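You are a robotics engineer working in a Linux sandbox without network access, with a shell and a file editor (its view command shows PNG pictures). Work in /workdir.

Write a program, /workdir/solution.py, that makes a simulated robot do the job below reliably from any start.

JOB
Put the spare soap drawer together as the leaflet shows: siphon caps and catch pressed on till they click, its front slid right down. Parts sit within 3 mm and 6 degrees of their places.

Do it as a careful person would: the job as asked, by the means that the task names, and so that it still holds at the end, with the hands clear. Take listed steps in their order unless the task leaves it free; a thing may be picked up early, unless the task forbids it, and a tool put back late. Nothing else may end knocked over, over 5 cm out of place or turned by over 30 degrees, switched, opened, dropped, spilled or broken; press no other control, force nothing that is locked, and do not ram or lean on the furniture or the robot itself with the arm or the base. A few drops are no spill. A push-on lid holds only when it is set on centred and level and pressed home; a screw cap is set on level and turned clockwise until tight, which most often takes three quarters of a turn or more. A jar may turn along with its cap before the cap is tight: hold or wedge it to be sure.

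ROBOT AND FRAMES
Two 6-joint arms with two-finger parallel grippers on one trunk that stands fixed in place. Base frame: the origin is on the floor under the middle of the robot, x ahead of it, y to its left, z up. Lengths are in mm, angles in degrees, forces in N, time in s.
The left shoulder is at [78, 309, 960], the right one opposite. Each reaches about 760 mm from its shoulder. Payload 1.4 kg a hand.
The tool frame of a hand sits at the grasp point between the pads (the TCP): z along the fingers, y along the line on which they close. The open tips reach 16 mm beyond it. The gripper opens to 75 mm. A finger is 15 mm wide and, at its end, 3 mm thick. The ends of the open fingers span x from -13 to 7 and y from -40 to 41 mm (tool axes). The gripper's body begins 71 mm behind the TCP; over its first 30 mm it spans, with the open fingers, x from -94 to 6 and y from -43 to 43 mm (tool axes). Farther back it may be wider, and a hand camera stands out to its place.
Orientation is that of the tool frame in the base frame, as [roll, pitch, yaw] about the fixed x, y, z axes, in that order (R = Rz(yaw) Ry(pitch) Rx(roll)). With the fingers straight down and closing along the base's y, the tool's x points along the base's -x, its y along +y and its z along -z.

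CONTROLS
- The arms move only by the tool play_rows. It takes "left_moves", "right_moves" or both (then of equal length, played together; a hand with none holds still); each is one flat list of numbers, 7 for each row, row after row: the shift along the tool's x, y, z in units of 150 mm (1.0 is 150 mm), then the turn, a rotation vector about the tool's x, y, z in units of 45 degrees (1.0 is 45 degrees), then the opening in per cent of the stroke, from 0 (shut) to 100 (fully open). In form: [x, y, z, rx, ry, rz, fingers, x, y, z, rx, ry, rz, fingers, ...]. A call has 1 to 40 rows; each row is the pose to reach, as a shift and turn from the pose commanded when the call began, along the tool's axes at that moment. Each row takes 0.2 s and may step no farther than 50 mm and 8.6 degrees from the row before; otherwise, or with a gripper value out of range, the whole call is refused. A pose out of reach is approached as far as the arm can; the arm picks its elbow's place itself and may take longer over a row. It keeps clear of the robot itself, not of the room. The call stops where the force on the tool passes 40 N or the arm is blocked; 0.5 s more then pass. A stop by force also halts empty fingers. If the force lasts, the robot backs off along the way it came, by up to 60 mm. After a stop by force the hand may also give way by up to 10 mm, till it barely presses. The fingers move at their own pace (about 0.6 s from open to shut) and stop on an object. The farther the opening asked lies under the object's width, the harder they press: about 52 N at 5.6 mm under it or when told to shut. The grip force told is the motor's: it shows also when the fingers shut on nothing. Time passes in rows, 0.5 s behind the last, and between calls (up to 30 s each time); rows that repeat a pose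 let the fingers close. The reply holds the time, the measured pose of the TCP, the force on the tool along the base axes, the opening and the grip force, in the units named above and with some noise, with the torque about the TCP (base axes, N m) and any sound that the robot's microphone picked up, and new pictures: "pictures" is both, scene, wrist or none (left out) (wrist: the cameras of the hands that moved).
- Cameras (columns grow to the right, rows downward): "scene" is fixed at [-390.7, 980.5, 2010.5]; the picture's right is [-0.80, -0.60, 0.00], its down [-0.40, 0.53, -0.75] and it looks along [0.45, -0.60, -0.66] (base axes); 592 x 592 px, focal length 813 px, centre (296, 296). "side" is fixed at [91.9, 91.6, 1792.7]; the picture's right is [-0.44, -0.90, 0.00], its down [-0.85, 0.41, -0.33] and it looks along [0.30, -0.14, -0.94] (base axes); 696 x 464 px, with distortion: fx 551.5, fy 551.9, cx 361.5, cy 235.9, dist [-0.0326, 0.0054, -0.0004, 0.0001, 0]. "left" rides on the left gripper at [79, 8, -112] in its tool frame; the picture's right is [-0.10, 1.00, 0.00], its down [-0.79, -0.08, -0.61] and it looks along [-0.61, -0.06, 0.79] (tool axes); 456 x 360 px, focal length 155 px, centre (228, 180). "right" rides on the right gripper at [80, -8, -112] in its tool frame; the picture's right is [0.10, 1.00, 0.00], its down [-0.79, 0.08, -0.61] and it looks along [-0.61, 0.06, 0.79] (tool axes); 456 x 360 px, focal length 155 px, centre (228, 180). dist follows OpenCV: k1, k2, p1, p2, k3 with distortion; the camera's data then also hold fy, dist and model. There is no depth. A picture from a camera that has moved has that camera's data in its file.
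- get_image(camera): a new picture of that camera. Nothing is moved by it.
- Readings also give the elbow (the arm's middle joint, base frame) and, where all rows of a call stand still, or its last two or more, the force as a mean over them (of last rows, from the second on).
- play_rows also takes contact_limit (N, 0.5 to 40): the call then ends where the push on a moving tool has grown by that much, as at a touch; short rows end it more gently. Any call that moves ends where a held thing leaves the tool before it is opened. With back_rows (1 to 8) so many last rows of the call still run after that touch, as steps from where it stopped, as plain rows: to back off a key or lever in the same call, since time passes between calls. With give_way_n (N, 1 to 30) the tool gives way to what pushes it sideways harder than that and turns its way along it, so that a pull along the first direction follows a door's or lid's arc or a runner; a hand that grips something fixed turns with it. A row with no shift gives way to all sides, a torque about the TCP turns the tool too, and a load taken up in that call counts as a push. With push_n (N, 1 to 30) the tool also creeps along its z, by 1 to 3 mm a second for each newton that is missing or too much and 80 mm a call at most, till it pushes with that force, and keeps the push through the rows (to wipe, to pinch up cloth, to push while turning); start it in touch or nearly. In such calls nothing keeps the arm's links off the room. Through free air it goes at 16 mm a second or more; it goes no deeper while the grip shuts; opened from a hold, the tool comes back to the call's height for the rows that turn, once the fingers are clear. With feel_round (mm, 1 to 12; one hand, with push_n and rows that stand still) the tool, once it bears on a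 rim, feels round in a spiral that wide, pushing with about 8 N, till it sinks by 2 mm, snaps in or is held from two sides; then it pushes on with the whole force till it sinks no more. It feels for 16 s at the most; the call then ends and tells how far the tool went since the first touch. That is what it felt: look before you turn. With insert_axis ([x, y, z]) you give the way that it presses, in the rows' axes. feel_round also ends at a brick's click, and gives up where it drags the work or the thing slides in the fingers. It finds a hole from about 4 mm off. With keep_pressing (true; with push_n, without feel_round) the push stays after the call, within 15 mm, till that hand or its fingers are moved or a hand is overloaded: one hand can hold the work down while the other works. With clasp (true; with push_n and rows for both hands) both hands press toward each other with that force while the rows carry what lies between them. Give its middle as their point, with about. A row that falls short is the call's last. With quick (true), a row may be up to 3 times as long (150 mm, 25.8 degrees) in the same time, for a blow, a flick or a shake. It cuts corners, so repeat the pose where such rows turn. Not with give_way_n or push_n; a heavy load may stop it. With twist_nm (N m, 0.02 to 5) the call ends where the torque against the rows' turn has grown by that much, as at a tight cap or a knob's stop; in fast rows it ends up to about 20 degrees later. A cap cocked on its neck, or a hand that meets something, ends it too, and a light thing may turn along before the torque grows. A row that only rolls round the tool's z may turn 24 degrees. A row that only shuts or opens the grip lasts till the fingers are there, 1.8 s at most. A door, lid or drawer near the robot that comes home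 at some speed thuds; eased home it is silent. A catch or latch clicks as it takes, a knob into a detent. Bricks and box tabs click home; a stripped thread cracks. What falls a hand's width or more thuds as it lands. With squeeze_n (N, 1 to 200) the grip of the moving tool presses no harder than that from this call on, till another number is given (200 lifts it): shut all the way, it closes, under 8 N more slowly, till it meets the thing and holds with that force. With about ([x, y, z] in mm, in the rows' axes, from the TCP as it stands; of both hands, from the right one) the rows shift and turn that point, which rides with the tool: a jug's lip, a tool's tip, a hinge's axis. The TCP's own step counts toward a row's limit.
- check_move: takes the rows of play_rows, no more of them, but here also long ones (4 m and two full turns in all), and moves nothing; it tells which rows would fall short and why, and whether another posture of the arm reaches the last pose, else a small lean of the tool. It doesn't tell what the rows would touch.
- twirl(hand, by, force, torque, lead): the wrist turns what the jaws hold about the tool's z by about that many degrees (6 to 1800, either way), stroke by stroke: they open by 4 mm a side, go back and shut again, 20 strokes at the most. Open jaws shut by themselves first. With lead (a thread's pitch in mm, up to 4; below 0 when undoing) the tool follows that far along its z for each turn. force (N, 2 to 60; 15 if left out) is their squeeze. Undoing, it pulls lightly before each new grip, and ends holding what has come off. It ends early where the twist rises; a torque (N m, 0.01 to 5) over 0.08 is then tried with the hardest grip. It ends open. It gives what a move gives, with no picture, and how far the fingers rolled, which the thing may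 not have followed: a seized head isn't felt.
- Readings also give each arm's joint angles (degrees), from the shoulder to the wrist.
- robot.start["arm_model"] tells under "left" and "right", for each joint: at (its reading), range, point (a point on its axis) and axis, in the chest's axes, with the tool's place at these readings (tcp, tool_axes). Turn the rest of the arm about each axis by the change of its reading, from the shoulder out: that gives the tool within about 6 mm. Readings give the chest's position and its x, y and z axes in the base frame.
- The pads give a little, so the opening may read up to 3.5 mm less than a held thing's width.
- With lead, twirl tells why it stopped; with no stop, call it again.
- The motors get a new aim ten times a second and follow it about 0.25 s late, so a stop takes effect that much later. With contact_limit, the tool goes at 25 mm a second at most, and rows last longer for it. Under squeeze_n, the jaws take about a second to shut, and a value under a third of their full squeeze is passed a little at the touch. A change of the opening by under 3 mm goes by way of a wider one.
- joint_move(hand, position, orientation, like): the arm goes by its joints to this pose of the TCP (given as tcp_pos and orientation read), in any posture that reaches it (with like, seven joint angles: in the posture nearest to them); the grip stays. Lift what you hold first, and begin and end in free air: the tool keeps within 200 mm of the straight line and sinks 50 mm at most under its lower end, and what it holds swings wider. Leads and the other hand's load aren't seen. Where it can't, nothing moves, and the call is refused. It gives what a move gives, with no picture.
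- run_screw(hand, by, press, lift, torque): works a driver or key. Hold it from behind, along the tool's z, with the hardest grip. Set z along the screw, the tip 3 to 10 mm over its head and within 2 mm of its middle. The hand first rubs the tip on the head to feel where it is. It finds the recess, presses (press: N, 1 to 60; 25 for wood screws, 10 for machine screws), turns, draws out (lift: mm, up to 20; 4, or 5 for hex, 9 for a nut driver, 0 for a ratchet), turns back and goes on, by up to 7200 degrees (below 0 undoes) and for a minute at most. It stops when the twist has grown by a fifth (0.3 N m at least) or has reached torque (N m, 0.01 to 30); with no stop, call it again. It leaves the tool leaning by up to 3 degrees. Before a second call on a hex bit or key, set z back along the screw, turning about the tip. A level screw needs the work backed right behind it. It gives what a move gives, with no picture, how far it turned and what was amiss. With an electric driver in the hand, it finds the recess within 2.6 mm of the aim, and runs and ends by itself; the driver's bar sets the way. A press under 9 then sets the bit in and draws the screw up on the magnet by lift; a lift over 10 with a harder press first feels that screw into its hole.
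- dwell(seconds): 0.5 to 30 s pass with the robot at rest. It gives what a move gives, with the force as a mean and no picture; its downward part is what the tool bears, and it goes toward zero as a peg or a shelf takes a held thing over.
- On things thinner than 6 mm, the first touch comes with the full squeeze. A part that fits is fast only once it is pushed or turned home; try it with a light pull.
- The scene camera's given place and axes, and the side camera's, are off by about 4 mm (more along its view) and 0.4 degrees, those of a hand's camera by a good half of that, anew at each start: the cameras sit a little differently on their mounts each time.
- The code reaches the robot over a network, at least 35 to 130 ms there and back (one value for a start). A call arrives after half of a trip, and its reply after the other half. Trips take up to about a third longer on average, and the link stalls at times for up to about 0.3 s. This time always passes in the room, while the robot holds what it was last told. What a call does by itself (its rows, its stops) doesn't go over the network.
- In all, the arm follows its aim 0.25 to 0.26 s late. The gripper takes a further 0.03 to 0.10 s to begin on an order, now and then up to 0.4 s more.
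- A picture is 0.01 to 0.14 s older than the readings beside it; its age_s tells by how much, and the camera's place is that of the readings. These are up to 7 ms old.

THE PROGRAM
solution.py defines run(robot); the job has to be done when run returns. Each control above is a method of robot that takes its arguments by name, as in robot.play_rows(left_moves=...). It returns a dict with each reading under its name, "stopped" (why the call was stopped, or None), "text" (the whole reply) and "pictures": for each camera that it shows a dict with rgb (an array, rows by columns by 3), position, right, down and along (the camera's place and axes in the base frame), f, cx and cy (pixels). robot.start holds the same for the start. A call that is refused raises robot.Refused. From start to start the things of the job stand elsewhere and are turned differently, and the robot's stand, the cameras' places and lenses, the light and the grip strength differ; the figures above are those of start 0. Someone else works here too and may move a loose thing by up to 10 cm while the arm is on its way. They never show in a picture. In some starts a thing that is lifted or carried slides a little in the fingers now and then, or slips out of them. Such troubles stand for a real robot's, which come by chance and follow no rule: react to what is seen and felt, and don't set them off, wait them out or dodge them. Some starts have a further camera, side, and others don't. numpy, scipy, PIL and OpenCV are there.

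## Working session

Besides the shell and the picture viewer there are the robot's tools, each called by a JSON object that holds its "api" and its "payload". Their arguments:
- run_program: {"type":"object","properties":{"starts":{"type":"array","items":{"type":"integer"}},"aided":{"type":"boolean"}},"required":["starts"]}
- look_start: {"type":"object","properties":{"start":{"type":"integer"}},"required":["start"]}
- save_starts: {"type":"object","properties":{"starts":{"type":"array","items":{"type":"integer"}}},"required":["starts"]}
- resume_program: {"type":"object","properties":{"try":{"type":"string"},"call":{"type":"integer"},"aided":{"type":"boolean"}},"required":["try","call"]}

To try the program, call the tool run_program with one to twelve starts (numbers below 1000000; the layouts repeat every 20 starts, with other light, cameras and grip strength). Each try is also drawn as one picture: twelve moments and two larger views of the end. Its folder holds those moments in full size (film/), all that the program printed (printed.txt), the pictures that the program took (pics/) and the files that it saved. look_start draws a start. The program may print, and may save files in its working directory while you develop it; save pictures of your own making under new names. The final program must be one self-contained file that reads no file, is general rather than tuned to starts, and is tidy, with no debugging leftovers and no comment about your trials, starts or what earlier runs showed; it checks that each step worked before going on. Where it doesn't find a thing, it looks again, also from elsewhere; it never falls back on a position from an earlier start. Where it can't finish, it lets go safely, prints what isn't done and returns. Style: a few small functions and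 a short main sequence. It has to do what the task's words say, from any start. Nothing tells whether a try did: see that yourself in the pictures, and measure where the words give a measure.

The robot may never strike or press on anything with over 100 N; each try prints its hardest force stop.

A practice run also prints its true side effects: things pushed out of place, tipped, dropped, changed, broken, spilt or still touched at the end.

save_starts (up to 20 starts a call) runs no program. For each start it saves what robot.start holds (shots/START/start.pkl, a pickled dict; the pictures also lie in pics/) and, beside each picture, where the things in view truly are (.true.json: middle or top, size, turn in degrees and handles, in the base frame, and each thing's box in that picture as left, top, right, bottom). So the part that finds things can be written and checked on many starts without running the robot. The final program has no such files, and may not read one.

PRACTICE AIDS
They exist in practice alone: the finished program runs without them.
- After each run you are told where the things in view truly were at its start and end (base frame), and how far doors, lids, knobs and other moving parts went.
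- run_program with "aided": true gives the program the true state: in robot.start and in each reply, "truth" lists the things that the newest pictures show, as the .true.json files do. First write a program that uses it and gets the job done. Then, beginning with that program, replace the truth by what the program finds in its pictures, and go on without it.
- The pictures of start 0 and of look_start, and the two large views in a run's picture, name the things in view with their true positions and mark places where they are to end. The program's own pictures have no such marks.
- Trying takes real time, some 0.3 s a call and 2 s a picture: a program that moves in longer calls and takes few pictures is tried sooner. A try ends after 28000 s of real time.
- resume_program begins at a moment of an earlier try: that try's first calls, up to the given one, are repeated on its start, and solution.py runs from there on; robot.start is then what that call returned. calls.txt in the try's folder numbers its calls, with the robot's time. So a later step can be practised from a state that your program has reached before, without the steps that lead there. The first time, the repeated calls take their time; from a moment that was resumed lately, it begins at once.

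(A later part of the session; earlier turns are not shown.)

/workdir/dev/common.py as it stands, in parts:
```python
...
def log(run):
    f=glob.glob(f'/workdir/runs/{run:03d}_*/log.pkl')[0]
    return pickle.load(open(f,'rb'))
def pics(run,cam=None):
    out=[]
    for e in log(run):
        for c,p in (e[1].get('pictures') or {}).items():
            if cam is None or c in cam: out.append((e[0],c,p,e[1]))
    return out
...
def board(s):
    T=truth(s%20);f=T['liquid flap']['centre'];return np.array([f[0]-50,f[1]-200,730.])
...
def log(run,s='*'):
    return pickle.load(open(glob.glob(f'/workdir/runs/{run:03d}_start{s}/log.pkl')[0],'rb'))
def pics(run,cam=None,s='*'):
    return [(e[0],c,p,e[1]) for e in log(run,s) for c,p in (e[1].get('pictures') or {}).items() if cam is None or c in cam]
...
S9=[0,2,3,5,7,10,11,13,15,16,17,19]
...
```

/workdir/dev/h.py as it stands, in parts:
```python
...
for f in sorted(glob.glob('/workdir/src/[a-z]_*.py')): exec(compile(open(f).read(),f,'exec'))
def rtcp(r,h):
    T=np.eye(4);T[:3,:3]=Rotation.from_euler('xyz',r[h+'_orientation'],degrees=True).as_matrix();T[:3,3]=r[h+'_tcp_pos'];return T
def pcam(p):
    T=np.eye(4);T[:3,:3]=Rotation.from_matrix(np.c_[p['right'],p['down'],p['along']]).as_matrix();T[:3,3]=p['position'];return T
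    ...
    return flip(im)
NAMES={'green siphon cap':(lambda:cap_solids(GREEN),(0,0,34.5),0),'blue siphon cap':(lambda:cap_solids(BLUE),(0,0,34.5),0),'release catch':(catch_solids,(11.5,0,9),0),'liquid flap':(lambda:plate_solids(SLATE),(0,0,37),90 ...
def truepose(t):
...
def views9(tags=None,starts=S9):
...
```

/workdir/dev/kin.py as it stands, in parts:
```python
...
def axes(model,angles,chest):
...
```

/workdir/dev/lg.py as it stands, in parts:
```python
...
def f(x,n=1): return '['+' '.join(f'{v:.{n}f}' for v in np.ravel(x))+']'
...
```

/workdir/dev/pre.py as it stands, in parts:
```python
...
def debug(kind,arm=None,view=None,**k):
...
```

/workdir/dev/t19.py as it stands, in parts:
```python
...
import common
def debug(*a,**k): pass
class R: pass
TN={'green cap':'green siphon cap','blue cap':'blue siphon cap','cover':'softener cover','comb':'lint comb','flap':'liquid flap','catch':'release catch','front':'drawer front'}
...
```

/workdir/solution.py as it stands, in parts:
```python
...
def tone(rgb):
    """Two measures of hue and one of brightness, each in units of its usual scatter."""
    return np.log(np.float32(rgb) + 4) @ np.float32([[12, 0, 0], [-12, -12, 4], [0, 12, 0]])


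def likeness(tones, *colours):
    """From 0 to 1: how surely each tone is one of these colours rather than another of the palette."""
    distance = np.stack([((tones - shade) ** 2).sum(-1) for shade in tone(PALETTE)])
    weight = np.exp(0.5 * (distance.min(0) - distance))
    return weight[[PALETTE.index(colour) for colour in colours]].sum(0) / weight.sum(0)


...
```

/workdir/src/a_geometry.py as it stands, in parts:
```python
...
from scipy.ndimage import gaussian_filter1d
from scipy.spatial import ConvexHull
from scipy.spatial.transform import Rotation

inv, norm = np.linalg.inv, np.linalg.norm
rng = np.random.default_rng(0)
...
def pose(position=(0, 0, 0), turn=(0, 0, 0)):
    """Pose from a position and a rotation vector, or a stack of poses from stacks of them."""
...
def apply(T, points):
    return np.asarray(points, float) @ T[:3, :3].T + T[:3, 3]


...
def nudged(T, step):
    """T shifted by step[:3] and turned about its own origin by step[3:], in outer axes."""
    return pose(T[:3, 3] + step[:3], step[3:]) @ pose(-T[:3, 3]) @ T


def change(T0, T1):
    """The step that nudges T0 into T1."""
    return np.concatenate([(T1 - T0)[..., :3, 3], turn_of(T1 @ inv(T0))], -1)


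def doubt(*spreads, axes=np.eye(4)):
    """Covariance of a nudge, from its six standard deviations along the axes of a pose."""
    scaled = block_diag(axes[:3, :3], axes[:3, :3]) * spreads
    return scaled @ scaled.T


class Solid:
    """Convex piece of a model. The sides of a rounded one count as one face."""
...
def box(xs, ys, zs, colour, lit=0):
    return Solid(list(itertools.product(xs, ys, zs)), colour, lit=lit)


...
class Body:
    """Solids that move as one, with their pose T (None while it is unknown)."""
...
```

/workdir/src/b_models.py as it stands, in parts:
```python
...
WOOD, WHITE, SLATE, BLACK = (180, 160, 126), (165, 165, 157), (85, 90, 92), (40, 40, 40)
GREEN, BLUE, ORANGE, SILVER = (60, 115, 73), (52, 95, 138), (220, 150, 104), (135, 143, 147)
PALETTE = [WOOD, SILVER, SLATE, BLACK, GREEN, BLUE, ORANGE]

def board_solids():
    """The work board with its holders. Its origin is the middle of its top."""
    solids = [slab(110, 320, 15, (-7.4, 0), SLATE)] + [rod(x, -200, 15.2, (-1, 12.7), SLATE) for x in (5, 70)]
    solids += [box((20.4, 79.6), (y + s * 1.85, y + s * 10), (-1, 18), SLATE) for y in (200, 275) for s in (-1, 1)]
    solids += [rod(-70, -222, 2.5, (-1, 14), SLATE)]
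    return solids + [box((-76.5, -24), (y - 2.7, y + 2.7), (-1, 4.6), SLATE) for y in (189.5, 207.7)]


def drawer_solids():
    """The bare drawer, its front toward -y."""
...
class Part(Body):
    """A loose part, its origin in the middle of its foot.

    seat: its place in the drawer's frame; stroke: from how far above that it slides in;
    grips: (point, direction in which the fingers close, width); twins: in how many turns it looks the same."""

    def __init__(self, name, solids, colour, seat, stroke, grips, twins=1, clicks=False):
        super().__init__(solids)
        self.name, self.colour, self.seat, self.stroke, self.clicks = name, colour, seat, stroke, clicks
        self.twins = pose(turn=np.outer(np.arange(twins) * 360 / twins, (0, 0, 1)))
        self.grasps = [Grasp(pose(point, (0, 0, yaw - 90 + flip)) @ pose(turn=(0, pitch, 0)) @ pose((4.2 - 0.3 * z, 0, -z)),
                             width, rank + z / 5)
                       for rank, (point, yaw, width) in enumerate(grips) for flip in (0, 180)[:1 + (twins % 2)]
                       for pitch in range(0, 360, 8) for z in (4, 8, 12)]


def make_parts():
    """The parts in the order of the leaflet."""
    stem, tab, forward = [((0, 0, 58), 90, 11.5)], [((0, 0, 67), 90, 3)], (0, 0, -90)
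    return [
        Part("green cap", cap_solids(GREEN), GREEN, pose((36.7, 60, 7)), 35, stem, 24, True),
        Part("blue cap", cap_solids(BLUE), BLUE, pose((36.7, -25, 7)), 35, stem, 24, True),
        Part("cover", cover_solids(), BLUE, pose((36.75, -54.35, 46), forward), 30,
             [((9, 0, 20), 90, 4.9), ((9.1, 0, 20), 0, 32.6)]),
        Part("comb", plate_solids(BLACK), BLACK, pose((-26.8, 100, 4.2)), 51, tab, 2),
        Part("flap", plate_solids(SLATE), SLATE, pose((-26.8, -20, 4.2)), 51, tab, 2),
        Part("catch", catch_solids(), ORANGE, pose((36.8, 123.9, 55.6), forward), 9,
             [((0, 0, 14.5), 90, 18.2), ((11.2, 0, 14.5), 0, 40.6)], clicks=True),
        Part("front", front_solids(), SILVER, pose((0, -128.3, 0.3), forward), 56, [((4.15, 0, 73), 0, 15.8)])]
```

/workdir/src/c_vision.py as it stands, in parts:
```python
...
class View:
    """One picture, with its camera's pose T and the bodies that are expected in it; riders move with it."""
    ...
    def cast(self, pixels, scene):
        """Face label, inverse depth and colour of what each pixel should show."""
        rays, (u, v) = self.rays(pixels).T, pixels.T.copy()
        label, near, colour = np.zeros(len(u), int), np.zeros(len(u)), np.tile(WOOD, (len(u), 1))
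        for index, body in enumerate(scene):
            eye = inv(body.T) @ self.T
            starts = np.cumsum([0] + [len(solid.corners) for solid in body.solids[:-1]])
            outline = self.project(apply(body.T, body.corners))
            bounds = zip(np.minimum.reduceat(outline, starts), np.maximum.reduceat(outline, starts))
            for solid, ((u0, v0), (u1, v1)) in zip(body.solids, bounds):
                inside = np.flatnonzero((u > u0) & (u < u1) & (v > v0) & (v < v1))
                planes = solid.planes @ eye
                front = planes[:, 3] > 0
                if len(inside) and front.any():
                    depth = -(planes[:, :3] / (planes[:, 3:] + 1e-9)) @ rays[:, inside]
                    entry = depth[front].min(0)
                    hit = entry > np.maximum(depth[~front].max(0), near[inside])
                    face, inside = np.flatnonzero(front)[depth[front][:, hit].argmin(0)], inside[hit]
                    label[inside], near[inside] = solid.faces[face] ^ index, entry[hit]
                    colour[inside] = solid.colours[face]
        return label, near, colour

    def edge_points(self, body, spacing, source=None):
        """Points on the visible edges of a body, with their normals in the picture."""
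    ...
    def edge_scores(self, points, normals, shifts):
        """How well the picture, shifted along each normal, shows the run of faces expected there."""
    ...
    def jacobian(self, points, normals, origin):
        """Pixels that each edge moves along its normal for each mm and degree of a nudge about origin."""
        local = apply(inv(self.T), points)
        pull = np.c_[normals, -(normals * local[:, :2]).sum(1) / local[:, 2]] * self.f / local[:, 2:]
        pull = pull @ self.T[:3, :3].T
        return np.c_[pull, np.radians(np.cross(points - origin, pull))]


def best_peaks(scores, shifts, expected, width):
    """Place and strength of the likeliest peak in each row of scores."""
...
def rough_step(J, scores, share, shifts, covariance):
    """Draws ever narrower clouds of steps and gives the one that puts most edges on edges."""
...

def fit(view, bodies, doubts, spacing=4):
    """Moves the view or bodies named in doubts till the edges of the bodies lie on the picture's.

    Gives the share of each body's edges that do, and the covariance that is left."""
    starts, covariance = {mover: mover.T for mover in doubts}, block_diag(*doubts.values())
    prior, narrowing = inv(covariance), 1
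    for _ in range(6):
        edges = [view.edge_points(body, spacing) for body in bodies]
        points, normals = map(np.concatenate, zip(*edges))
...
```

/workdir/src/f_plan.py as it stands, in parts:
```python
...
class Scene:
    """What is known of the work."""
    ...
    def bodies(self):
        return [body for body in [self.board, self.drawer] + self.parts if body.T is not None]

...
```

```bash
cd /workdir; cp -r src src_old; python - <<'E'
import re
# geometry
s=open('src/a_geometry.py').read()
s=s.replace('''def doubt(*spreads, axes=np.eye(4)):
    """Covariance of a nudge, from its six standard deviations along the axes of a pose."""
    scaled = block_diag(axes[:3, :3], axes[:3, :3]) * spreads
    return scaled @ scaled.T
''','''def nudge_of(T, point):
    """Matrix that turns a small move of T in its own axes into a nudge of a point that rides with it."""
    M = block_diag(T[:3, :3], T[:3, :3])
    M[:3, 3:] = np.radians(np.cross(T[:3, :3].T, point - T[:3, 3]).T)
    return M


def doubt(*spreads):
    """Covariance from standard deviations."""
    return np.diag(np.square(spreads, dtype=float))
''')
s=s.replace("from scipy.spatial import ConvexHull\n","from scipy.spatial import ConvexHull\nfrom scipy.spatial.distance import cdist\n")
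open('src/a_geometry.py','w').write(s)

s=open('src/c_vision.py').read()
s=s.replace('''        for index, body in enumerate(scene):
            eye''','''        for index, body in enumerate(body for body in scene if body.T is not None):
            eye''')
i=s.index('def fit(view')
s=s[:i]+'''def fit(views, bodies, doubts, spacing=1.5):
    """Moves the view or bodies named in doubts till the edges of the bodies lie on those in the pictures.

    Gives the share of each body's edges that do, and the covariance that is left."""
    starts, covariance = {mover: mover.T for mover in doubts}, block_diag(*doubts.values())
    prior, narrowing = inv(covariance), 1
    for _ in range(6):
        edges = [(view, body, *view.edge_points(body, spacing)) for view in views for body in bodies]
        edges = [edge for edge in edges if len(edge[2])]
        if sum(len(points) for _, _, points, _ in edges) < 10:
            return np.zeros(len(bodies)), covariance
        J = np.block([[view.jacobian(points, normals, mover.T[:3, 3]) * ((mover is body) - (mover is view))
                       for mover in doubts] for view, body, points, normals in edges])
        reach = np.clip(np.ceil(3 * narrowing * np.percentile(((J @ covariance) * J).sum(1), 80) ** 0.5), 3, 30)
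        shifts = np.arange(-reach, reach + 0.1, 0.5)
        scores, share = map(np.concatenate, zip(*[view.edge_scores(*edge, shifts) for view, _, *edge in edges]))
        back = np.concatenate([change(mover.T, start) for mover, start in starts.items()])
        step = rough_step(J, scores, share, shifts, covariance * narrowing ** 2) if reach > 3 else 0 * back
        for width in np.geomspace(1.5, 0.7, 5):
            found, strength = best_peaks(scores, shifts, J @ step, width)
            miss = (found - J @ step) / width
            weight = share * strength ** 2 / (strength ** 2 + 9) / (1 + (miss / 0.6) ** 2) ** 2 / width ** 2
            left = inv((J.T * weight) @ J + prior)
            step = left @ (J.T @ (weight * found) + prior @ back)
        for mover, part in zip(doubts, step.reshape(-1, 6)):
            mover.T = nudged(mover.T, part)
        moved = np.percentile(abs(J @ step), 90)
        if moved < 0.6:
            break
        narrowing *= min(0.5, moved / reach)
    owner = np.concatenate([[bodies.index(body)] * len(points) for _, body, points, _ in edges])
    matched = (abs(found - J @ step) < 0.7) & (strength > 1.5)
    return np.bincount(owner, matched, len(bodies)) / (np.bincount(owner, None, len(bodies)) + 5), left
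'''
open('src/c_vision.py','w').write(s)

s=open('src/b_models.py').read()
s=s.replace('''    seat: its place in the drawer's frame; stroke: from how far above that it slides in;
    grips: (point, direction in which the fingers close, width); twins: in how many turns it looks the same."""

    def __init__(self, name, solids, colour, seat, stroke, grips, twins=1, clicks=False):
        super().__init__(solids)
        self.name, self.colour, self.seat, self.stroke, self.clicks = name, colour, seat, stroke, clicks
''','''    seat: its place in the drawer's frame; stroke: from how far above that it slides in;
    grips: (point, direction in which the fingers close, width); twins: in how many turns it looks the same."""

    def __init__(self, name, solids, colour, seat, stroke, grips, twins=1, clicks=False):
        super().__init__(solids)
        self.name, self.colour, self.seat, self.stroke, self.clicks = name, colour, seat, stroke, clicks
        self.seated, self.failed = False, []
''')
open('src/b_models.py','w').write(s)
E
cat > src/c_zfind.py <<'E'


# ---------------------------------------------------------------- finding

def tone(rgb):
    """Two measures of hue and one of brightness, each in units of its usual scatter."""
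    return np.log(np.float32(rgb) + 4) @ np.float32([[12, 0, 0], [-12, -12, 4], [0, 12, 0]])


def likeness(tones, *colours):
    """From 0 to 1: how surely each tone is one of these colours rather than another of the palette."""
    distance = np.stack([((tones - shade) ** 2).sum(-1) for shade in tone(PALETTE)])
    weight = np.exp(0.5 * (distance.min(0) - distance))
    return weight[[PALETTE.index(colour) for colour in colours]].sum(0) / weight.sum(0)


class Clues:
    """How much each pixel of a view speaks for a thing of these colours; what the scene explains says nothing."""

    def __init__(self, view, colours):
        self.view, tones = view, tone(view.smooth)
        tones -= np.median(tones[likeness(tones, WOOD) > 0.5], 0) - tone(WOOD)
        own, possible = likeness(tones, *colours), likeness(tones, *(GREYS if colours[0] in GREYS else colours))
        grid = np.mgrid[1:view.size[0]:2, 1:view.size[1]:2].T
        label, _, expected = (x.reshape(*grid.shape[:2], -1) for x in view.cast(grid.reshape(-1, 2), view.scene))
        alike = (likeness(tone(expected), colours[0]) > 0.5) | (expected == BLACK).all(2)
        outline = cv2.morphologyEx(np.float32(label % 9973), cv2.MORPH_GRADIENT, np.ones((2, 2))) > 0
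        self.shown, unknown = (1 - cv2.dilate(cv2.resize(np.float32(mask), view.size), np.ones((3, 3)))
                               for mask in (alike, outline))
        self.faces = np.array([0.3 * own + 0.4 * (possible - 1), own - 0.4]) * self.shown
        self.telling = self.shown * unknown
        slopes = np.array([norm(np.cos(angle) * view.slopes[0] + np.sin(angle) * view.slopes[1], axis=2)
                           for angle in np.arange(8) * np.pi / 8], np.float32)
        top = slopes.max(0) + 1e-3
        strength = top ** 2 / (top ** 2 + (1 + view.smooth.mean(2) / 18) ** 2)
        self.sharp = (slopes / top) ** 8 * strength * cv2.dilate(possible, np.ones((5, 5))) * self.telling
        self.lure = (self.sharp.max(0) * cv2.dilate(own + 0.05, np.ones((5, 5)))).astype(float) ** 2 + 1e-9

    def propose(self, sketch, rests):
        """Slides each resting pose along till one of its edges lies on a promising pixel."""
        view, n = self.view, len(rests)
        row, column = np.divmod(rng.choice(self.lure.size, n, p=self.lure.ravel() / self.lure.sum()), view.size[0])
        rays = view.rays(np.c_[column, row] + 0.5) @ view.T[:3, :3].T
        points = (rests[:, :3] @ np.c_[rng.choice(sketch.points, n), np.ones(n)][..., None])[..., 0] - view.T[:3, 3]
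        return pose(rays * points[:, 2:] / np.minimum(rays[:, 2:], -0.2) - points) @ rests

    def judge(self, sketch, poses, blur):
        """For each pose, how much of the colour and of the edges it explains, give or take blur pixels."""
        view, local = self.view, np.float32(inv(self.view.T) @ poses)

        def seen(image, layer, points):
            pixels = view.f * points[:, :2] / np.maximum(points[:, 2:], 20) + view.centre[:, None]
            u, v = np.clip(pixels, 0, view.size[:, None] - 1).astype(int).transpose(1, 0, 2)
            return image[layer, v, u] * (u > 0) * (v > 0) * (u < view.size[0] - 1) * (v < view.size[1] - 1)

        points, spans, left, right, spots, normals = (local[:, :3, :3] @ np.float32(vectors.T) for vectors in (
            sketch.points, sketch.spans, sketch.left, sketch.right, sketch.spots, sketch.normals))
        points, spots = points + local[:, :3, 3:], spots + local[:, :3, 3:]
        left, right = (left * points).sum(1) < 0, (right * points).sum(1) < 0
        du, dv = (view.f * (spans - spans[:, 2:] * points / points[:, 2:]) / points[:, 2:]).transpose(1, 0, 2)[:2]
        length = np.hypot(du, dv) * ((left != right) | (left & sketch.creased))
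        area = sketch.area * np.maximum(-(normals * spots).sum(1), 0) * view.f ** 2 / np.maximum(spots[:, 2], 20) ** 3
        edges = np.array([cv2.GaussianBlur(cv2.dilate(layer, np.ones((2 * blur - 1,) * 2)), (0, 0), blur / 2)
                          for layer in self.sharp]) - 0.15 * self.telling
        direction, lit = np.rint(np.arctan2(du, -dv) * 8 / np.pi) % 8, poses[:, 2, :3] @ sketch.normals.T > 0.7
        return (length * seen(edges, direction.astype(int), points) + area * seen(self.faces, 1 * lit, spots) / 6).sum(1)


class Sketch:
    """A thin sample of the edges and faces of solids, by which thousands of poses are judged at once."""

    def __init__(self, solids, count=150):
        edges, faces = [], []
        for solid in solids:
            edges += [[*solid.corners[[a, b]], *solid.planes[[i, j], :3],
                       [solid.faces[i] != solid.faces[j] or solid.planes[[i, j], 2].max() == 1] * 3]
                      for a, b, i, j in solid.edges]
            hull = ConvexHull(solid.corners)
            faces += [[*solid.corners[k], plane[:3]] for k, plane in zip(hull.simplices, hull.equations)]
        edges, faces = np.array(edges), np.array(faces)
        lengths = norm(edges[:, 1] - edges[:, 0], axis=1)
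        areas = norm(np.cross(faces[:, 1] - faces[:, 0], faces[:, 2] - faces[:, 0]), axis=1) / 2
        edges, faces = (x[np.searchsorted(size.cumsum(), (np.arange(count) + 0.5) / count * size.sum())]
                        for x, size in ((edges, lengths), (faces, areas)))
        spans = edges[:, 1] - edges[:, 0]
        self.points = edges[:, 0] + rng.random((count, 1)) * spans
        self.spans = spans / norm(spans, axis=1, keepdims=True) * lengths.sum() / count
        self.left, self.right, self.creased = edges[:, 2], edges[:, 3], edges[:, 4, 0] > 0
        self.spots = (rng.dirichlet((1, 1, 1), count)[..., None] * faces[:, :3]).sum(1)
        self.normals, self.area = faces[:, 3], areas.sum() / count


def guesses(views, body, colours, rests, allowed):
    """Yields distinct poses that explain the views, best first. They are bred from these resting poses."""
    sketch, clues = Sketch(body.solids), [Clues(view, colours) for view in views]
    scale = np.repeat([1, 40 / norm(sketch.points, axis=1).max()], 3) * [2, 2, 0.7, 0.7, 0.7, 3]

    def judge(poses, blur):
        return sum(clue.judge(sketch, poses, blur) for clue in clues) - 1e6 * ~allowed(poses[:, :3, 3])

    poses = np.concatenate([clue.propose(sketch, rests) for clue in clues])
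    poses = poses[allowed(poses[:, :3, 3])]
    if len(poses) < 40:
        return
    poses = poses[np.argsort(-judge(poses, 5))[:40]]
    for blur in (5, 5, 4, 4, 3, 3, 2, 2, 1, 1, 1):
        steps = rng.normal(size=(40, 40, 6)) * rng.random((40, 40, 1)) * scale * blur
        steps[:, 0] = 0
        brood = pose(turn=steps[..., 3:].reshape(-1, 3)).reshape(40, 40, 4, 4) @ poses[:, None]
        brood[..., :3, 3] = poses[:, None, :3, 3] + steps[..., :3]
        scores = judge(brood.reshape(-1, 4, 4), blur).reshape(40, 40)
        poses = brood[np.arange(40), scores.argmax(1)]
    earlier = []
    for T in poses[np.argsort(-scores.max(1))]:
        corners = apply(T, body.corners)
        if all(cdist(corners, other).min(0).max() > 7 for other in earlier):
            earlier.append(corners)
            yield T


def best_fit(views, body, poses, spread, spacing=1.5):
    """Fits the body from each of these poses and leaves it at the best. Gives the share of its edges that fit."""
    results = [(0, None)]
    for body.T in poses:
        results.append((fit(views, [body], {body: spread}, spacing)[0][0], body.T))
    share, body.T = max(results, key=lambda result: result[0])
    return share


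def resting_poses(body, n=6000):
    """Random ways for a body to rest at height 0: mostly upright, else on any side of its hull."""
    hull = ConvexHull(body.corners)
    a, b, c = body.corners[hull.simplices.T]
    areas = norm(np.cross(b - a, c - a), axis=1)
    sides = np.array([pose((0, 0, -plane[3]), Rotation.align_vectors([0, 0, -1], plane[:3])[0].as_rotvec(degrees=True))
                      for plane in hull.equations])
    poses = rng.choice(sides, n, p=areas / areas.sum())
    poses[n // 3:] = np.eye(4)
    return pose(turn=np.outer(rng.uniform(0, 360, n), (0, 0, 1))) @ poses


def find(views, part, board):
    """Looks for a part on and by the board, near to the cameras. Its pose stays None unless it is found."""
    middle = np.mean([view.T[:2, 3] for view in views], 0) + (100, 0)

    def allowed(places):
        return (norm(places[:, :2] - middle, axis=1) < 280) & (abs(places - board[:3, 3] - (-25, 0, 30)) < (205, 500, 50)).all(1)

    rests = resting_poses(part)
    rests[:, 2, 3] += board[2, 3] + rng.choice([-10, 0, 0], len(rests))
    share = best_fit(views, part, list(itertools.islice(guesses(views, part, [part.colour], rests, allowed), 6)), LOOSE)
    if share:
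        centre = (part.corners.min(0) + part.corners.max(0)) * (1, 1, 0)
        share = best_fit(views, part, [part.T, part.T @ pose(centre, (0, 0, 180))], LOOSE)
    debug("find", None, views[-1], part=part, share=share)  #DEV
    if share < 0.5:
        part.T = None
    return share
E
python - <<'E'
s=open('/workdir/src/b_models.py').read()
s=s.replace("PALETTE = [WOOD, SILVER, SLATE, BLACK, GREEN, BLUE, ORANGE]","GREYS = [SLATE, SILVER, BLACK]\nPALETTE = [WOOD, GREEN, BLUE, ORANGE] + GREYS\nLOOSE = doubt(4, 4, 3, 3, 3, 3)")
open('/workdir/src/b_models.py','w').write(s)
s=open('/workdir/dev/h.py').read()
s=s.replace("def rtcp","def debug(*a,**k): pass\ndef rtcp",1)
open('/workdir/dev/h.py','w').write(s)
E
cat > dev/t41.py <<'E'
from h import *
from lg import f
SH={'green cap':'green siphon cap','blue cap':'blue siphon cap','cover':'softener cover','catch':'release catch','front':'drawer front'}
for s in (S9 if len(sys.argv)<3 else map(int,sys.argv[2].split(','))):
    V={v.tag:v for v in views9(None,[s])};P=make_parts();sc=Scene();sc.bench.T=V['R0'].scene[0].T;out=[];t=time.time()
    for v in V.values(): v.scene+=P+[sc.bench]
    for p in P:
        if p.name not in SH or p.name not in sys.argv[1]: continue
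        vs=[V['L0'],V['L1']] if p.name=='cover' else [V['R1'],V['catch']]
        q=find(vs,p,sc.bench.T);T=vs[0].parts[SH[p.name]].T
        out.append(f"{p.name[:5]} {q:.2f}"+('' if p.T is None else f(change(T,p.T)[:3],0)+f' t{np.degrees(np.arccos(p.T[2,2])):.0f}'+('' if 'cap' in p.name else f' y{change(T,p.T)[5]:.0f}')))
    print(s,' | '.join(out),round(time.time()-t),flush=True)
E
cd dev; python t41.py 'green cap,blue cap,cover,catch,front' 0,2,3,5,7,10 > /tmp/o1 & python t41.py 'green cap,blue cap,cover,catch,front' 11,13,15,16,17,19 > /tmp/o2; wait; cat /tmp/o1 /tmp/o2
```

```text
0 green 0.66[1 -1 0] t1 | blue  0.72[1 -1 1] t1 | cover 0.91[0 -2 -1] t8 y0 | catch 0.87[0 -1 -1] t3 y-0 | front 0.80[-1 -1 1] t1 y0 35
2 green 0.83[5 1 1] t5 | blue  0.76[2 0 -1] t1 | cover 0.95[3 0 1] t13 y0 | catch 0.93[-1 -1 -1] t4 y0 | front 0.72[0 -0 0] t0 y-1 31
11 green 0.82[0 -0 -1] t0 | blue  0.81[5 -0 -2] t4 | cover 0.95[0 -2 0] t8 y-0 | catch 0.92[1 -1 -1] t3 y1 | front 0.69[-1 -0 1] t1 y-0 36
13 green 0.94[4 1 -1] t3 | blue  0.83[2 -1 4] t5 | cover 0.94[-0 -1 -0] t5 y1 | catch 0.93[1 -0 -1] t0 y0 | front 0.84[0 1 -0] t1 y-0 31Traceback (most recent call last):
  File "/workdir/dev/t41.py", line 9, in <module>
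    vs=[V['L0'],V['L1']] if p.name=='cover' else [V['R1'],V['catch']]
                                                          ~^^^^^^^^^
KeyError: 'catch'
Traceback (most recent call last):
  File "/workdir/dev/t41.py", line 9, in <module>
    vs=[V['L0'],V['L1']] if p.name=='cover' else [V['R1'],V['catch']]
                                                          ~^^^^^^^^^
KeyError: 'catch'
```

```bash
cd /workdir/dev; sed -i "s/V\['catch'\]/V.get('catch',V['front'])/" t41.py; python t41.py 'green cap,blue cap,cover,catch,front' 3,5,7,10 > /tmp/o1 & python t41.py 'green cap,blue cap,cover,catch,front' 15,16,17,19 > /tmp/o2; wait; cat /tmp/o1 /tmp/o2
cat > t42.py <<'E'
from h import *
from lg import f
sc=Scene()
for v in views9(['R0']):
  for rep in range(2):
    p=[p for tag,c,p,r in pics(9,None,v.s) if tag=='R0'][0];C=pcam(p);t=time.time()
    hand=[Body(b.solids,C@inv(v.T)@b.T) for b in v.scene[2:]]
    w=View(p,C,hand);true=C@inv(v.T)@v.scene[0].T
    rests=pose(rng.normal((0,0,730),(0,0,10),(6000,3)),rng.normal(0,3,(6000,3)))
    G=list(itertools.islice(guesses([w],Body(board_solids()[:1]),GREYS,rests,lambda p:(abs(p-(410,-30,730))<(200,250,50)).all(1)),5))
    whole=Body(board_solids()+drawer_solids());w.scene=hand+[whole]
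    q=best_fit([w],whole,G,doubt(12,12,8,2,2,2),4)
    print(v.s,f(change(v.scene[0].T,true),0),'|',*[f(change(true,T)[:3],0) for T in G[:3]],'|',round(q,2),f(change(true,whole.T)),round(time.time()-t))
E
python t42.py
```

```text
3 green 0.78[2 0 3] t2 | blue  0.72[4 4 -1] t3 | cover 0.95[0 -1 1] t1 y0 | catch 0.86[1 0 1] t4 y0 | front 0.62[3 -3 12] t2 y179 38
5 green 0.87[0 -0 -1] t0 | blue  0.84[1 -1 -0] t1 | cover 0.90[-0 -1 0] t0 y-0 | catch 0.81[-1 -1 -1] t4 y-0 | front 0.80[0 -1 -0] t0 y0 34
7 green 0.80[4 1 -6] t2 | blue  0.83[3 0 0] t3 | cover 0.96[-0 -4 1] t11 y-0 | catch 0.70[1 -2 -1] t2 y-0 | front 0.81[-0 -0 1] t1 y0 35
10 green 0.64[0 0 0] t1 | blue  0.70[2 -1 1] t2 | cover 0.95[0 -3 0] t8 y-1 | catch 0.89[0 -0 -0] t1 y0 | front 0.77[-0 1 0] t0 y-0 32
15 green 0.72[1 -1 1] t1 | blue  0.78[3 2 0] t4 | cover 0.95[0 -2 1] t8 y-0 | catch 0.75[1 -1 -0] t2 y-0 | front 0.87[-1 0 1] t0 y0 38
16 green 0.86[2 1 0] t2 | blue  0.76[5 1 -2] t3 | cover 0.65[-5 -19 13] t162 y27 | catch 0.80[0 -0 -1] t1 y1 | front 0.90[0 -0 0] t0 y-0 35
17 green 0.80[0 -0 0] t1 | blue  0.73[0 0 0] t0 | cover 0.99[-0 -1 9] t172 y13 | catch 0.74[-0 -1 -0] t2 y-1 | front 0.74[-0 0 1] t1 y-0 35
19 green 0.84[0 1 -0] t1 | blue  0.90[1 0 0] t1 | cover 0.94[5 0 1] t16 y-2 | catch 0.94[-0 -0 0] t3 y1 | front 0.83[0 1 1] t0 y0 32
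0 [2 11 0 2 -0 1] | [0 -16 6] [3 -12 1] [-8 -26 14] | 0.7 [-0.0 -0.4 0.1 0.1 -0.1 0.0] 4
0 [2 11 0 2 -0 1] | [-4 25 13] [-9 28 24] [-6 25 15] | 0.72 [0.0 0.3 -0.1 -0.1 -0.0 -0.0] 4
2 [4 6 1 2 -0 -3] | [-66 -4 13] [-75 -21 16] [-4 -16 21] | 0.71 [-0.0 0.0 0.2 -0.0 -0.0 0.0] 6
2 [4 6 1 2 -0 -3] | [-5 -58 4] [-6 -59 0] [-6 -60 2] | 0.51 [-2.6 -49.7 -1.5 0.4 -0.0 0.2] 6
3 [11 -7 -1 -0 2 -4] | [-24 -32 13] [-27 -65 16] [-18 -80 25] | 0.71 [0.0 -0.0 0.1 -0.0 -0.1 -0.0] 7
3 [11 -7 -1 -0 2 -4] | [-6 -76 -4] [-3 -59 -3] [-6 -69 3] | 0.71 [0.0 0.1 -0.0 0.0 0.0 0.0] 7
5 [0 8 8 1 -1 0] | [-1 1 1] [-1 -1 0] [0 -4 -4] | 0.8 [0.0 0.0 0.1 -0.0 -0.1 -0.0] 5
5 [0 8 8 1 -1 0] | [-1 -23 5] [-3 15 11] [-1 -23 3] | 0.79 [-0.0 0.1 0.1 -0.0 -0.0 -0.0] 6
7 [1 10 2 -0 -3 3] | [3 -71 3] [1 -67 8] [-4 8 16] | 0.78 [-0.1 0.0 -0.0 -0.0 0.2 0.2] 7
7 [1 10 2 -0 -3 3] | [1 -11 -3] [-26 -19 14] [0 -8 0] | 0.79 [-0.1 0.0 -0.0 0.0 0.1 0.1] 6
10 [-14 -7 -6 0 4 -5] | [-2 33 31] [1 14 5] [1 14 11] | 0.69 [2.3 1.3 -5.1 1.2 -0.2 0.6] 6
10 [-14 -7 -6 0 4 -5] | [4 37 7] [4 12 10] [3 25 6] | 0.69 [2.4 1.3 -5.0 1.2 -0.3 0.6] 6
11 [-1 15 10 3 -1 -1] | [-40 -31 21] [-1 -19 2] [3 -11 3] | 0.73 [-0.0 -0.2 0.2 -0.0 -0.1 -0.0] 7
11 [-1 15 10 3 -1 -1] | [-9 -5 18] [-10 -26 7] [-12 -6 13] | 0.73 [-0.1 -0.4 0.6 -0.2 -0.0 -0.1] 6
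13 [10 13 1 2 -2 -1] | [-8 -61 21] [-4 -6 9] [-6 -9 16] | 0.78 [-0.0 0.0 -0.1 -0.0 0.1 -0.0] 5
13 [10 13 1 2 -2 -1] | [-7 -82 9] [-9 -53 17] [-7 -72 17] | 0.59 [-0.7 -45.5 -2.0 1.9 -0.4 0.5] 5
15 [-6 -2 -2 -0 2 -1] | [-19 -29 19] [-18 -39 17] [-19 -53 1] | 0.72 [-0.0 -0.1 0.1 -0.1 -0.1 -0.0] 7
15 [-6 -2 -2 -0 2 -1] | [-118 -169 4] [-80 4 35] [-95 -41 12] | 0.72 [0.0 -0.0 -0.0 -0.0 -0.0 -0.0] 7
16 [27 18 7 2 -5 -4] | [1 -29 7] [0 -27 1] [1 -32 10] | 0.83 [-0.0 0.0 0.0 -0.0 0.0 -0.0] 7
16 [27 18 7 2 -5 -4] | [-18 -50 15] [-15 -33 17] [-16 -82 11] | 0.83 [-0.0 0.0 0.1 -0.0 0.0 -0.0] 6
17 [-2 -17 -11 -1 3 -2] | [-2 -41 10] [-3 -29 15] [-1 17 20] | 0.76 [0.0 0.0 -0.1 0.0 0.0 -0.0] 5
17 [-2 -17 -11 -1 3 -2] | [-2 -16 10] [-1 -25 11] [-2 -16 7] | 0.76 [0.0 0.0 -0.1 0.0 0.0 0.0] 5
19 [9 5 4 1 -2 -2] | [-3 -144 -7] [-4 -137 -0] [-3 -143 7] | 0.47 [-5.0 -129.9 -2.4 -1.8 0.5 -0.2] 6
19 [9 5 4 1 -2 -2] | [-3 -13 15] [-4 -7 9] [-1 15 3] | 0.78 [0.1 -0.0 -0.0 0.0 -0.0 0.0] 6
```

```bash
cd /workdir; python - <<'E'
s=open('src/c_vision.py').read()
s=s.replace('''def fit(views, bodies, doubts, spacing=1.5):
    """Moves the view or bodies named in doubts till the edges of the bodies lie on those in the pictures.

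    Gives the share of each body's edges that do, and the covariance that is left."""
''','''Fit = namedtuple("Fit", "shares merit covariance")


def fit(views, bodies, doubts, spacing=1.5):
    """Moves the view or bodies named in doubts till the edges of the bodies lie on those in the pictures.

    Gives the share of each body's edges that do, by how many points that beats half, and the covariance left."""
''')
s=s.replace("            return np.zeros(len(bodies)), covariance\n","            return Fit(np.zeros(len(bodies)), -np.inf, covariance)\n")
s=s.replace("    return np.bincount(owner, matched, len(bodies)) / (np.bincount(owner, None, len(bodies)) + 5), left\n",
"    shares = np.bincount(owner, matched, len(bodies)) / (np.bincount(owner, None, len(bodies)) + 5)\n    return Fit(shares, (matched - 0.5).sum(), left)\n")
open('src/c_vision.py','w').write(s)
s=open('src/c_zfind.py').read()
i=s.index('def best_fit')
s=s[:i]+'''def best_fit(views, body, poses, spread=LOOSE, spacing=1.5):
    """Fits the body from each of these poses and leaves it at the best. Gives the share of its edges that fit."""
    results = [(-np.inf, 0, None)]
    for body.T in list(poses):
        result = fit(views, [body], {body: spread}, spacing)
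        results.append((result.merit, result.shares[0], body.T))
    _, share, body.T = max(results, key=lambda result: result[0])
    return share


def lying_poses(body, n):
    """Random ways for a body to lie on a side of its hull, at height 0."""
    hull = ConvexHull(body.corners)
    a, b, c = body.corners[hull.simplices.T]
    areas = norm(np.cross(b - a, c - a), axis=1)
    sides = [pose((0, 0, -plane[3]), Rotation.align_vectors([0, 0, -1], plane[:3])[0].as_rotvec(degrees=True))
             for plane in hull.equations]
    return rng.choice(sides, n, p=areas / areas.sum())


def find(views, part, board):
    """Looks for a part near the cameras, first standing, then lying. Its pose stays None unless it is found."""
    middle, n = np.mean([view.T[:2, 3] for view in views], 0) + (100, 0), 5000
    half_turn = pose((part.corners.min(0) + part.corners.max(0)) * (1, 1, 0), (0, 0, 180))

    def allowed(places):
        on_bench = (abs(places - board[:3, 3] - (-25, 0, 30)) < (205, 500, 50)).all(1)
        return on_bench & (norm(places[:, :2] - middle, axis=1) < 280)

    share, best = 0, []
    for rests in (np.eye(4), lying_poses(part, n)):
        levels, yaws = board[2, 3] + rng.choice([-10, 0, 0], n), rng.uniform(0, 360, n)
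        rests, part.T = pose(np.outer(levels, (0, 0, 1)), np.outer(yaws, (0, 0, 1))) @ rests, None
        if best_fit(views, part, guesses(views, part, [part.colour], rests, allowed) + best):
            share = best_fit(views, part, [part.T, part.T @ half_turn])
            best = [part.T]
        if share > 0.65:
            break
    debug("find", None, views[-1], part=part, share=share)  #DEV
    if share < 0.5:
        part.T = None
    return share
'''
s=s.replace('''    """Yields distinct poses that explain the views, best first. They are bred from these resting poses."""''','''    """A few distinct poses that explain the views well. They are bred from these resting poses."""''')
s=s.replace('''    if len(poses) < 40:
        return
''','''    if len(poses) < 40:
        return []
''')
s=s.replace('''    earlier = []
    for T in poses[np.argsort(-scores.max(1))]:
        corners = apply(T, body.corners)
        if all(cdist(corners, other).min(0).max() > 7 for other in earlier):
            earlier.append(corners)
            yield T
''','''    distinct = []
    for T in poses[np.argsort(-scores.max(1))]:
        if all(cdist(apply(T, body.corners), apply(other, body.corners)).min(0).max() > 7 for other in distinct):
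            distinct.append(T)
    return distinct[:6]
''')
open('src/c_zfind.py','w').write(s)
E
cd dev; cat > t42.py <<'E'
from h import *
from lg import f
sc=Scene()
for v in views9(['R0']):
  out=[]
  for rep in range(3):
    p=[p for tag,c,p,r in pics(9,None,v.s) if tag=='R0'][0];C=pcam(p);t=time.time()
    hand=[Body(b.solids,C@inv(v.T)@b.T) for b in v.scene[2:]]
    w=View(p,C,hand);true=C@inv(v.T)@v.scene[0].T
    rests=pose(rng.normal((0,0,730),(0,0,10),(6000,3)),rng.normal(0,3,(6000,3)))
    whole=Body(board_solids()+drawer_solids())
    G=guesses([w],eval(sys.argv[1]),GREYS,rests,lambda p:(abs(p-(410,-30,730))<(200,250,50)).all(1))
    w.scene=hand+[whole]
    q=best_fit([w],whole,G,doubt(12,20,8,2,2,2),4)
    out.append(f"{f(change(true,G[0])[:3],0)} {q:.2f} {abs(change(true,whole.T)).max():.0f}")
  print(v.s,*out,sep=' | ')
E
python t42.py 'Body(board_solids()[:1]+drawer_solids()[:7])' > /tmp/o1 & python t42.py 'Body(board_solids()[:1]+[box((-64.7,64.7),(-122,139.7),(0,55.9),WHITE)])' > /tmp/o2; wait; cat /tmp/o1 /tmp/o2
```

```text
0 | [-4 -1 7] 0.69 0 | [1 -66 -3] 0.69 0 | [-52 -14 22] 0.69 0
2 | [-15 -177 3] 0.69 1 | [-32 -174 7] 0.36 186 | [-21 -121 17] 0.42 131
3 | [-3 -50 6] 0.72 0 | [-4 -10 13] 0.73 0 | [-15 -30 30] 0.72 0
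5 | [0 -6 -2] 0.80 0 | [-1 -5 2] 0.80 0 | [-1 -6 0] 0.80 0
7 | [1 -3 2] 0.79 0 | [-1 -1 -1] 0.79 0 | [-1 -1 2] 0.79 0
10 | [-15 -132 8] 0.68 0 | [-35 -112 49] 0.46 128 | [-92 -106 43] 0.70 5
11 | [0 2 2] 0.72 0 | [-6 -10 11] 0.72 0 | [-4 -7 7] 0.73 0
13 | [-4 -3 1] 0.78 0 | [-8 -54 17] 0.77 0 | [-3 -5 11] 0.78 1
15 | [0 -5 7] 0.72 0 | [-4 -10 19] 0.72 0 | [-23 -181 33] 0.72 0
16 | [-16 -106 10] 0.83 0 | [-4 -13 17] 0.83 0 | [-0 -10 -1] 0.83 0
17 | [-22 -19 26] 0.76 0 | [-36 -139 42] 0.76 0 | [-10 -3 16] 0.76 0
19 | [-84 -134 30] 0.46 186 | [-6 -162 33] 0.47 133 | [-12 -181 15] 0.45 179
0 | [-259 87 3] 0.29 270 | [-274 89 -3] 0.69 0 | [-11 -85 23] 0.70 0
2 | [-20 -129 8] 0.69 0 | [-74 -79 2] 0.45 49 | [-37 -153 23] 0.41 133
3 | [-43 -105 11] 0.72 0 | [-98 -193 31] 0.46 86 | [-32 -75 16] 0.71 0
5 | [-3 -10 9] 0.80 0 | [-57 -50 36] 0.80 0 | [-2 -94 1] 0.80 0
7 | [-0 -1 -0] 0.79 0 | [-2 1 6] 0.78 0 | [-35 -78 20] 0.78 0
10 | [-19 -133 30] 0.48 117 | [-47 -110 31] 0.48 148 | [-69 -91 42] 0.69 5
11 | [-4 -50 19] 0.72 0 | [-1 0 3] 0.73 0 | [-36 -126 14] 0.72 0
13 | [-35 -127 26] 0.78 1 | [-6 -64 9] 0.77 0 | [-10 -132 18] 0.77 0
15 | [-48 -237 16] 0.41 159 | [-31 -215 4] 0.71 0 | [-18 -180 27] 0.72 0
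16 | [-33 -121 19] 0.57 86 | [-34 -181 24] 0.83 0 | [-37 -55 23] 0.83 0
17 | [-51 -97 55] 0.76 0 | [-2 -31 4] 0.76 0 | [-51 -66 48] 0.76 0
19 | [-1 -134 -1] 0.78 0 | [-42 -77 32] 0.45 131 | [-23 -21 27] 0.78 0
```

```bash
cd /workdir/dev; cat > t42.py <<'E'
from h import *
from lg import f
sc=Scene();nx,ny,sd=map(int,sys.argv[1:4])
for v in views9(['R0']):
  out=[]
  for rep in range(2):
    p=[p for tag,c,p,r in pics(9,None,v.s) if tag=='R0'][0];C=pcam(p);t=time.time()
    hand=[Body(b.solids,C@inv(v.T)@b.T) for b in v.scene[2:]]
    whole=Body(board_solids()+drawer_solids());w=View(p,C,hand+[whole]);true=C@inv(v.T)@v.scene[0].T
    G=pose([(x,y,730) for x in np.linspace(330,490,nx) for y in np.linspace(-130,70,ny)]+rng.normal(size=(nx*ny,3))*(10,10,0))
    M=nudge_of(pose(C[:3,3]),(410,-30,730));R=[]
    for whole.T in G:
        r=fit([w],[whole],{whole:M@doubt(sd,sd,8,3,3,3)@M.T},4);R.append((r.merit,r.shares[0],abs(change(true,whole.T)).max()))
    R.sort(reverse=True);bad=[r for r in R if r[2]>8]
    out.append(f"best {R[0][1]:.2f} err {R[0][2]:.0f} hits {sum(r[2]<8 for r in R)} rival {bad[0][1] if bad else 0:.2f} {time.time()-t:.0f}s")
  print(v.s,*out,sep=' | ')
E
python t42.py 3 4 30 > /tmp/o1 & python t42.py 4 5 22 > /tmp/o2; wait; cat /tmp/o1 /tmp/o2
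```

```text
0 | best 0.71 err 0 hits 3 rival 0.47 10s | best 0.69 err 0 hits 3 rival 0.48 10s
2 | best 0.70 err 0 hits 3 rival 0.47 9s | best 0.69 err 0 hits 2 rival 0.48 13s
3 | best 0.72 err 0 hits 3 rival 0.43 13s | best 0.72 err 0 hits 2 rival 0.42 13s
5 | best 0.79 err 0 hits 3 rival 0.52 12s | best 0.79 err 0 hits 4 rival 0.52 11s
7 | best 0.78 err 0 hits 2 rival 0.60 11s | best 0.79 err 0 hits 3 rival 0.56 12s
10 | best 0.67 err 0 hits 1 rival 0.55 13s | best 0.69 err 5 hits 2 rival 0.55 12s
11 | best 0.71 err 0 hits 2 rival 0.46 10s | best 0.71 err 0 hits 2 rival 0.45 11s
13 | best 0.78 err 0 hits 3 rival 0.51 11s | best 0.78 err 0 hits 4 rival 0.50 11s
15 | best 0.71 err 0 hits 2 rival 0.50 10s | best 0.71 err 0 hits 1 rival 0.50 13s
16 | best 0.83 err 0 hits 3 rival 0.50 12s | best 0.83 err 0 hits 3 rival 0.51 12s
17 | best 0.76 err 0 hits 4 rival 0.53 12s | best 0.75 err 0 hits 3 rival 0.53 11s
19 | best 0.78 err 0 hits 4 rival 0.56 13s | best 0.78 err 0 hits 4 rival 0.52 11s
0 | best 0.68 err 0 hits 6 rival 0.48 15s | best 0.71 err 0 hits 6 rival 0.45 17s
2 | best 0.70 err 0 hits 3 rival 0.48 22s | best 0.70 err 0 hits 6 rival 0.49 20s
3 | best 0.72 err 0 hits 5 rival 0.47 19s | best 0.72 err 0 hits 4 rival 0.44 19s
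5 | best 0.80 err 0 hits 7 rival 0.51 20s | best 0.80 err 0 hits 5 rival 0.54 19s
7 | best 0.79 err 0 hits 4 rival 0.56 19s | best 0.78 err 0 hits 3 rival 0.56 17s
10 | best 0.69 err 5 hits 4 rival 0.52 18s | best 0.69 err 5 hits 5 rival 0.47 22s
11 | best 0.72 err 0 hits 4 rival 0.41 18s | best 0.71 err 0 hits 3 rival 0.45 19s
13 | best 0.78 err 0 hits 4 rival 0.61 18s | best 0.78 err 0 hits 6 rival 0.58 18s
15 | best 0.71 err 0 hits 2 rival 0.49 15s | best 0.71 err 0 hits 2 rival 0.50 12s
16 | best 0.83 err 0 hits 4 rival 0.56 18s | best 0.83 err 0 hits 5 rival 0.51 15s
17 | best 0.76 err 0 hits 7 rival 0.53 13s | best 0.76 err 0 hits 8 rival 0.54 13s
19 | best 0.78 err 0 hits 5 rival 0.52 18s | best 0.78 err 0 hits 6 rival 0.54 21s
```

```bash
cd /workdir/dev; cat > t43.py <<'E'
from h import *
from lg import f
def front(side=SILVER,lit=30,rail=SILVER,rlit=30,top=False,handle=SLATE):
    panel = Solid([(x, y, z) for a, b in ((0, 3), (0.9, 0.9), (3, 0)) for x in (a - 3.7, 12 - a)
                   for y in (a - 81.4, 81.4 - a) for z in (b, 78.8 - b)], side, lit=lit)
    panel.faces[:] = abs(panel.planes[:, 1]) > 0.9
    panel.faces += 7
    if top: panel.colours[panel.planes[:,2]>.1]=np.add(SILVER,30)
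    rails = [box((-11.4, -3), (s * 67.8, s * 80.6), (0, 60.4), rail, rlit) for s in (-1, 1)]
    return [panel, *rails, box((-11.4, -3), (-80.6, 80.6), (55.6, 60.4), rail, rlit),box((10, 12.05), (-45, 45), (15.5, 36.9), handle)]
VS=[v for v in views9(['R1','front','catch'])]
for v in VS: v.scene+=[b for n,b in v.parts.items() if n!='drawer front']
variants=[dict(),dict(rail=SLATE,rlit=0),dict(rail=SLATE,rlit=0,side=SLATE,top=True),dict(rail=SLATE,rlit=0,side=SLATE,lit=0)]
for kw in variants[int(sys.argv[1])::2]:
    S=front(**kw);Q=[];D=[]
    for v in VS:
        b=Body(S,v.parts['drawer front'].T);v.scene.append(b);r=fit([v],[b],{b:doubt(1.5,1.5,.3,.3,.3,1)});T=b.T;m=[]
        for dx in (0,4,8):
            b.T=T@pose((dx,0,0),(0,0,180));m.append(fit([v],[b],{b:LOOSE}).merit)
        v.scene.pop();Q.append(r.shares[0]);D.append(r.merit-max(m))
    print(kw,'share',np.percentile(Q,[0,10,50]),'margin',np.sort(D)[:12].round(),np.median(D))
E
python t43.py 0 > /tmp/o1 & python t43.py 1 > /tmp/o2; wait; cat /tmp/o1 /tmp/o2
```

```text
{} share [0.52 0.59 0.78] margin [-50. -42. -34. -16. -16. -12.   1.   4.   5.   6.   8.  13.] 30.75
{'rail': (85, 90, 92), 'rlit': 0, 'side': (85, 90, 92), 'top': True} share [0.55 0.76 0.86] margin [-24. -16. -10.  -8.  -6.   8.  16.  20.  22.  24.  26.  39.] 63.25
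{'rail': (85, 90, 92), 'rlit': 0} share [0.54 0.64 0.84] margin [-94. -80. -64. -16.  -0.   2.   4.  14.  32.  44.  50.  59.] 84.5
{'rail': (85, 90, 92), 'rlit': 0, 'side': (85, 90, 92), 'lit': 0} share [0.57 0.69 0.84] margin [-46. -14. -12. -12.  -6.  -4.  -0.  10.  10.  22.  24.  32.] 45.0
```

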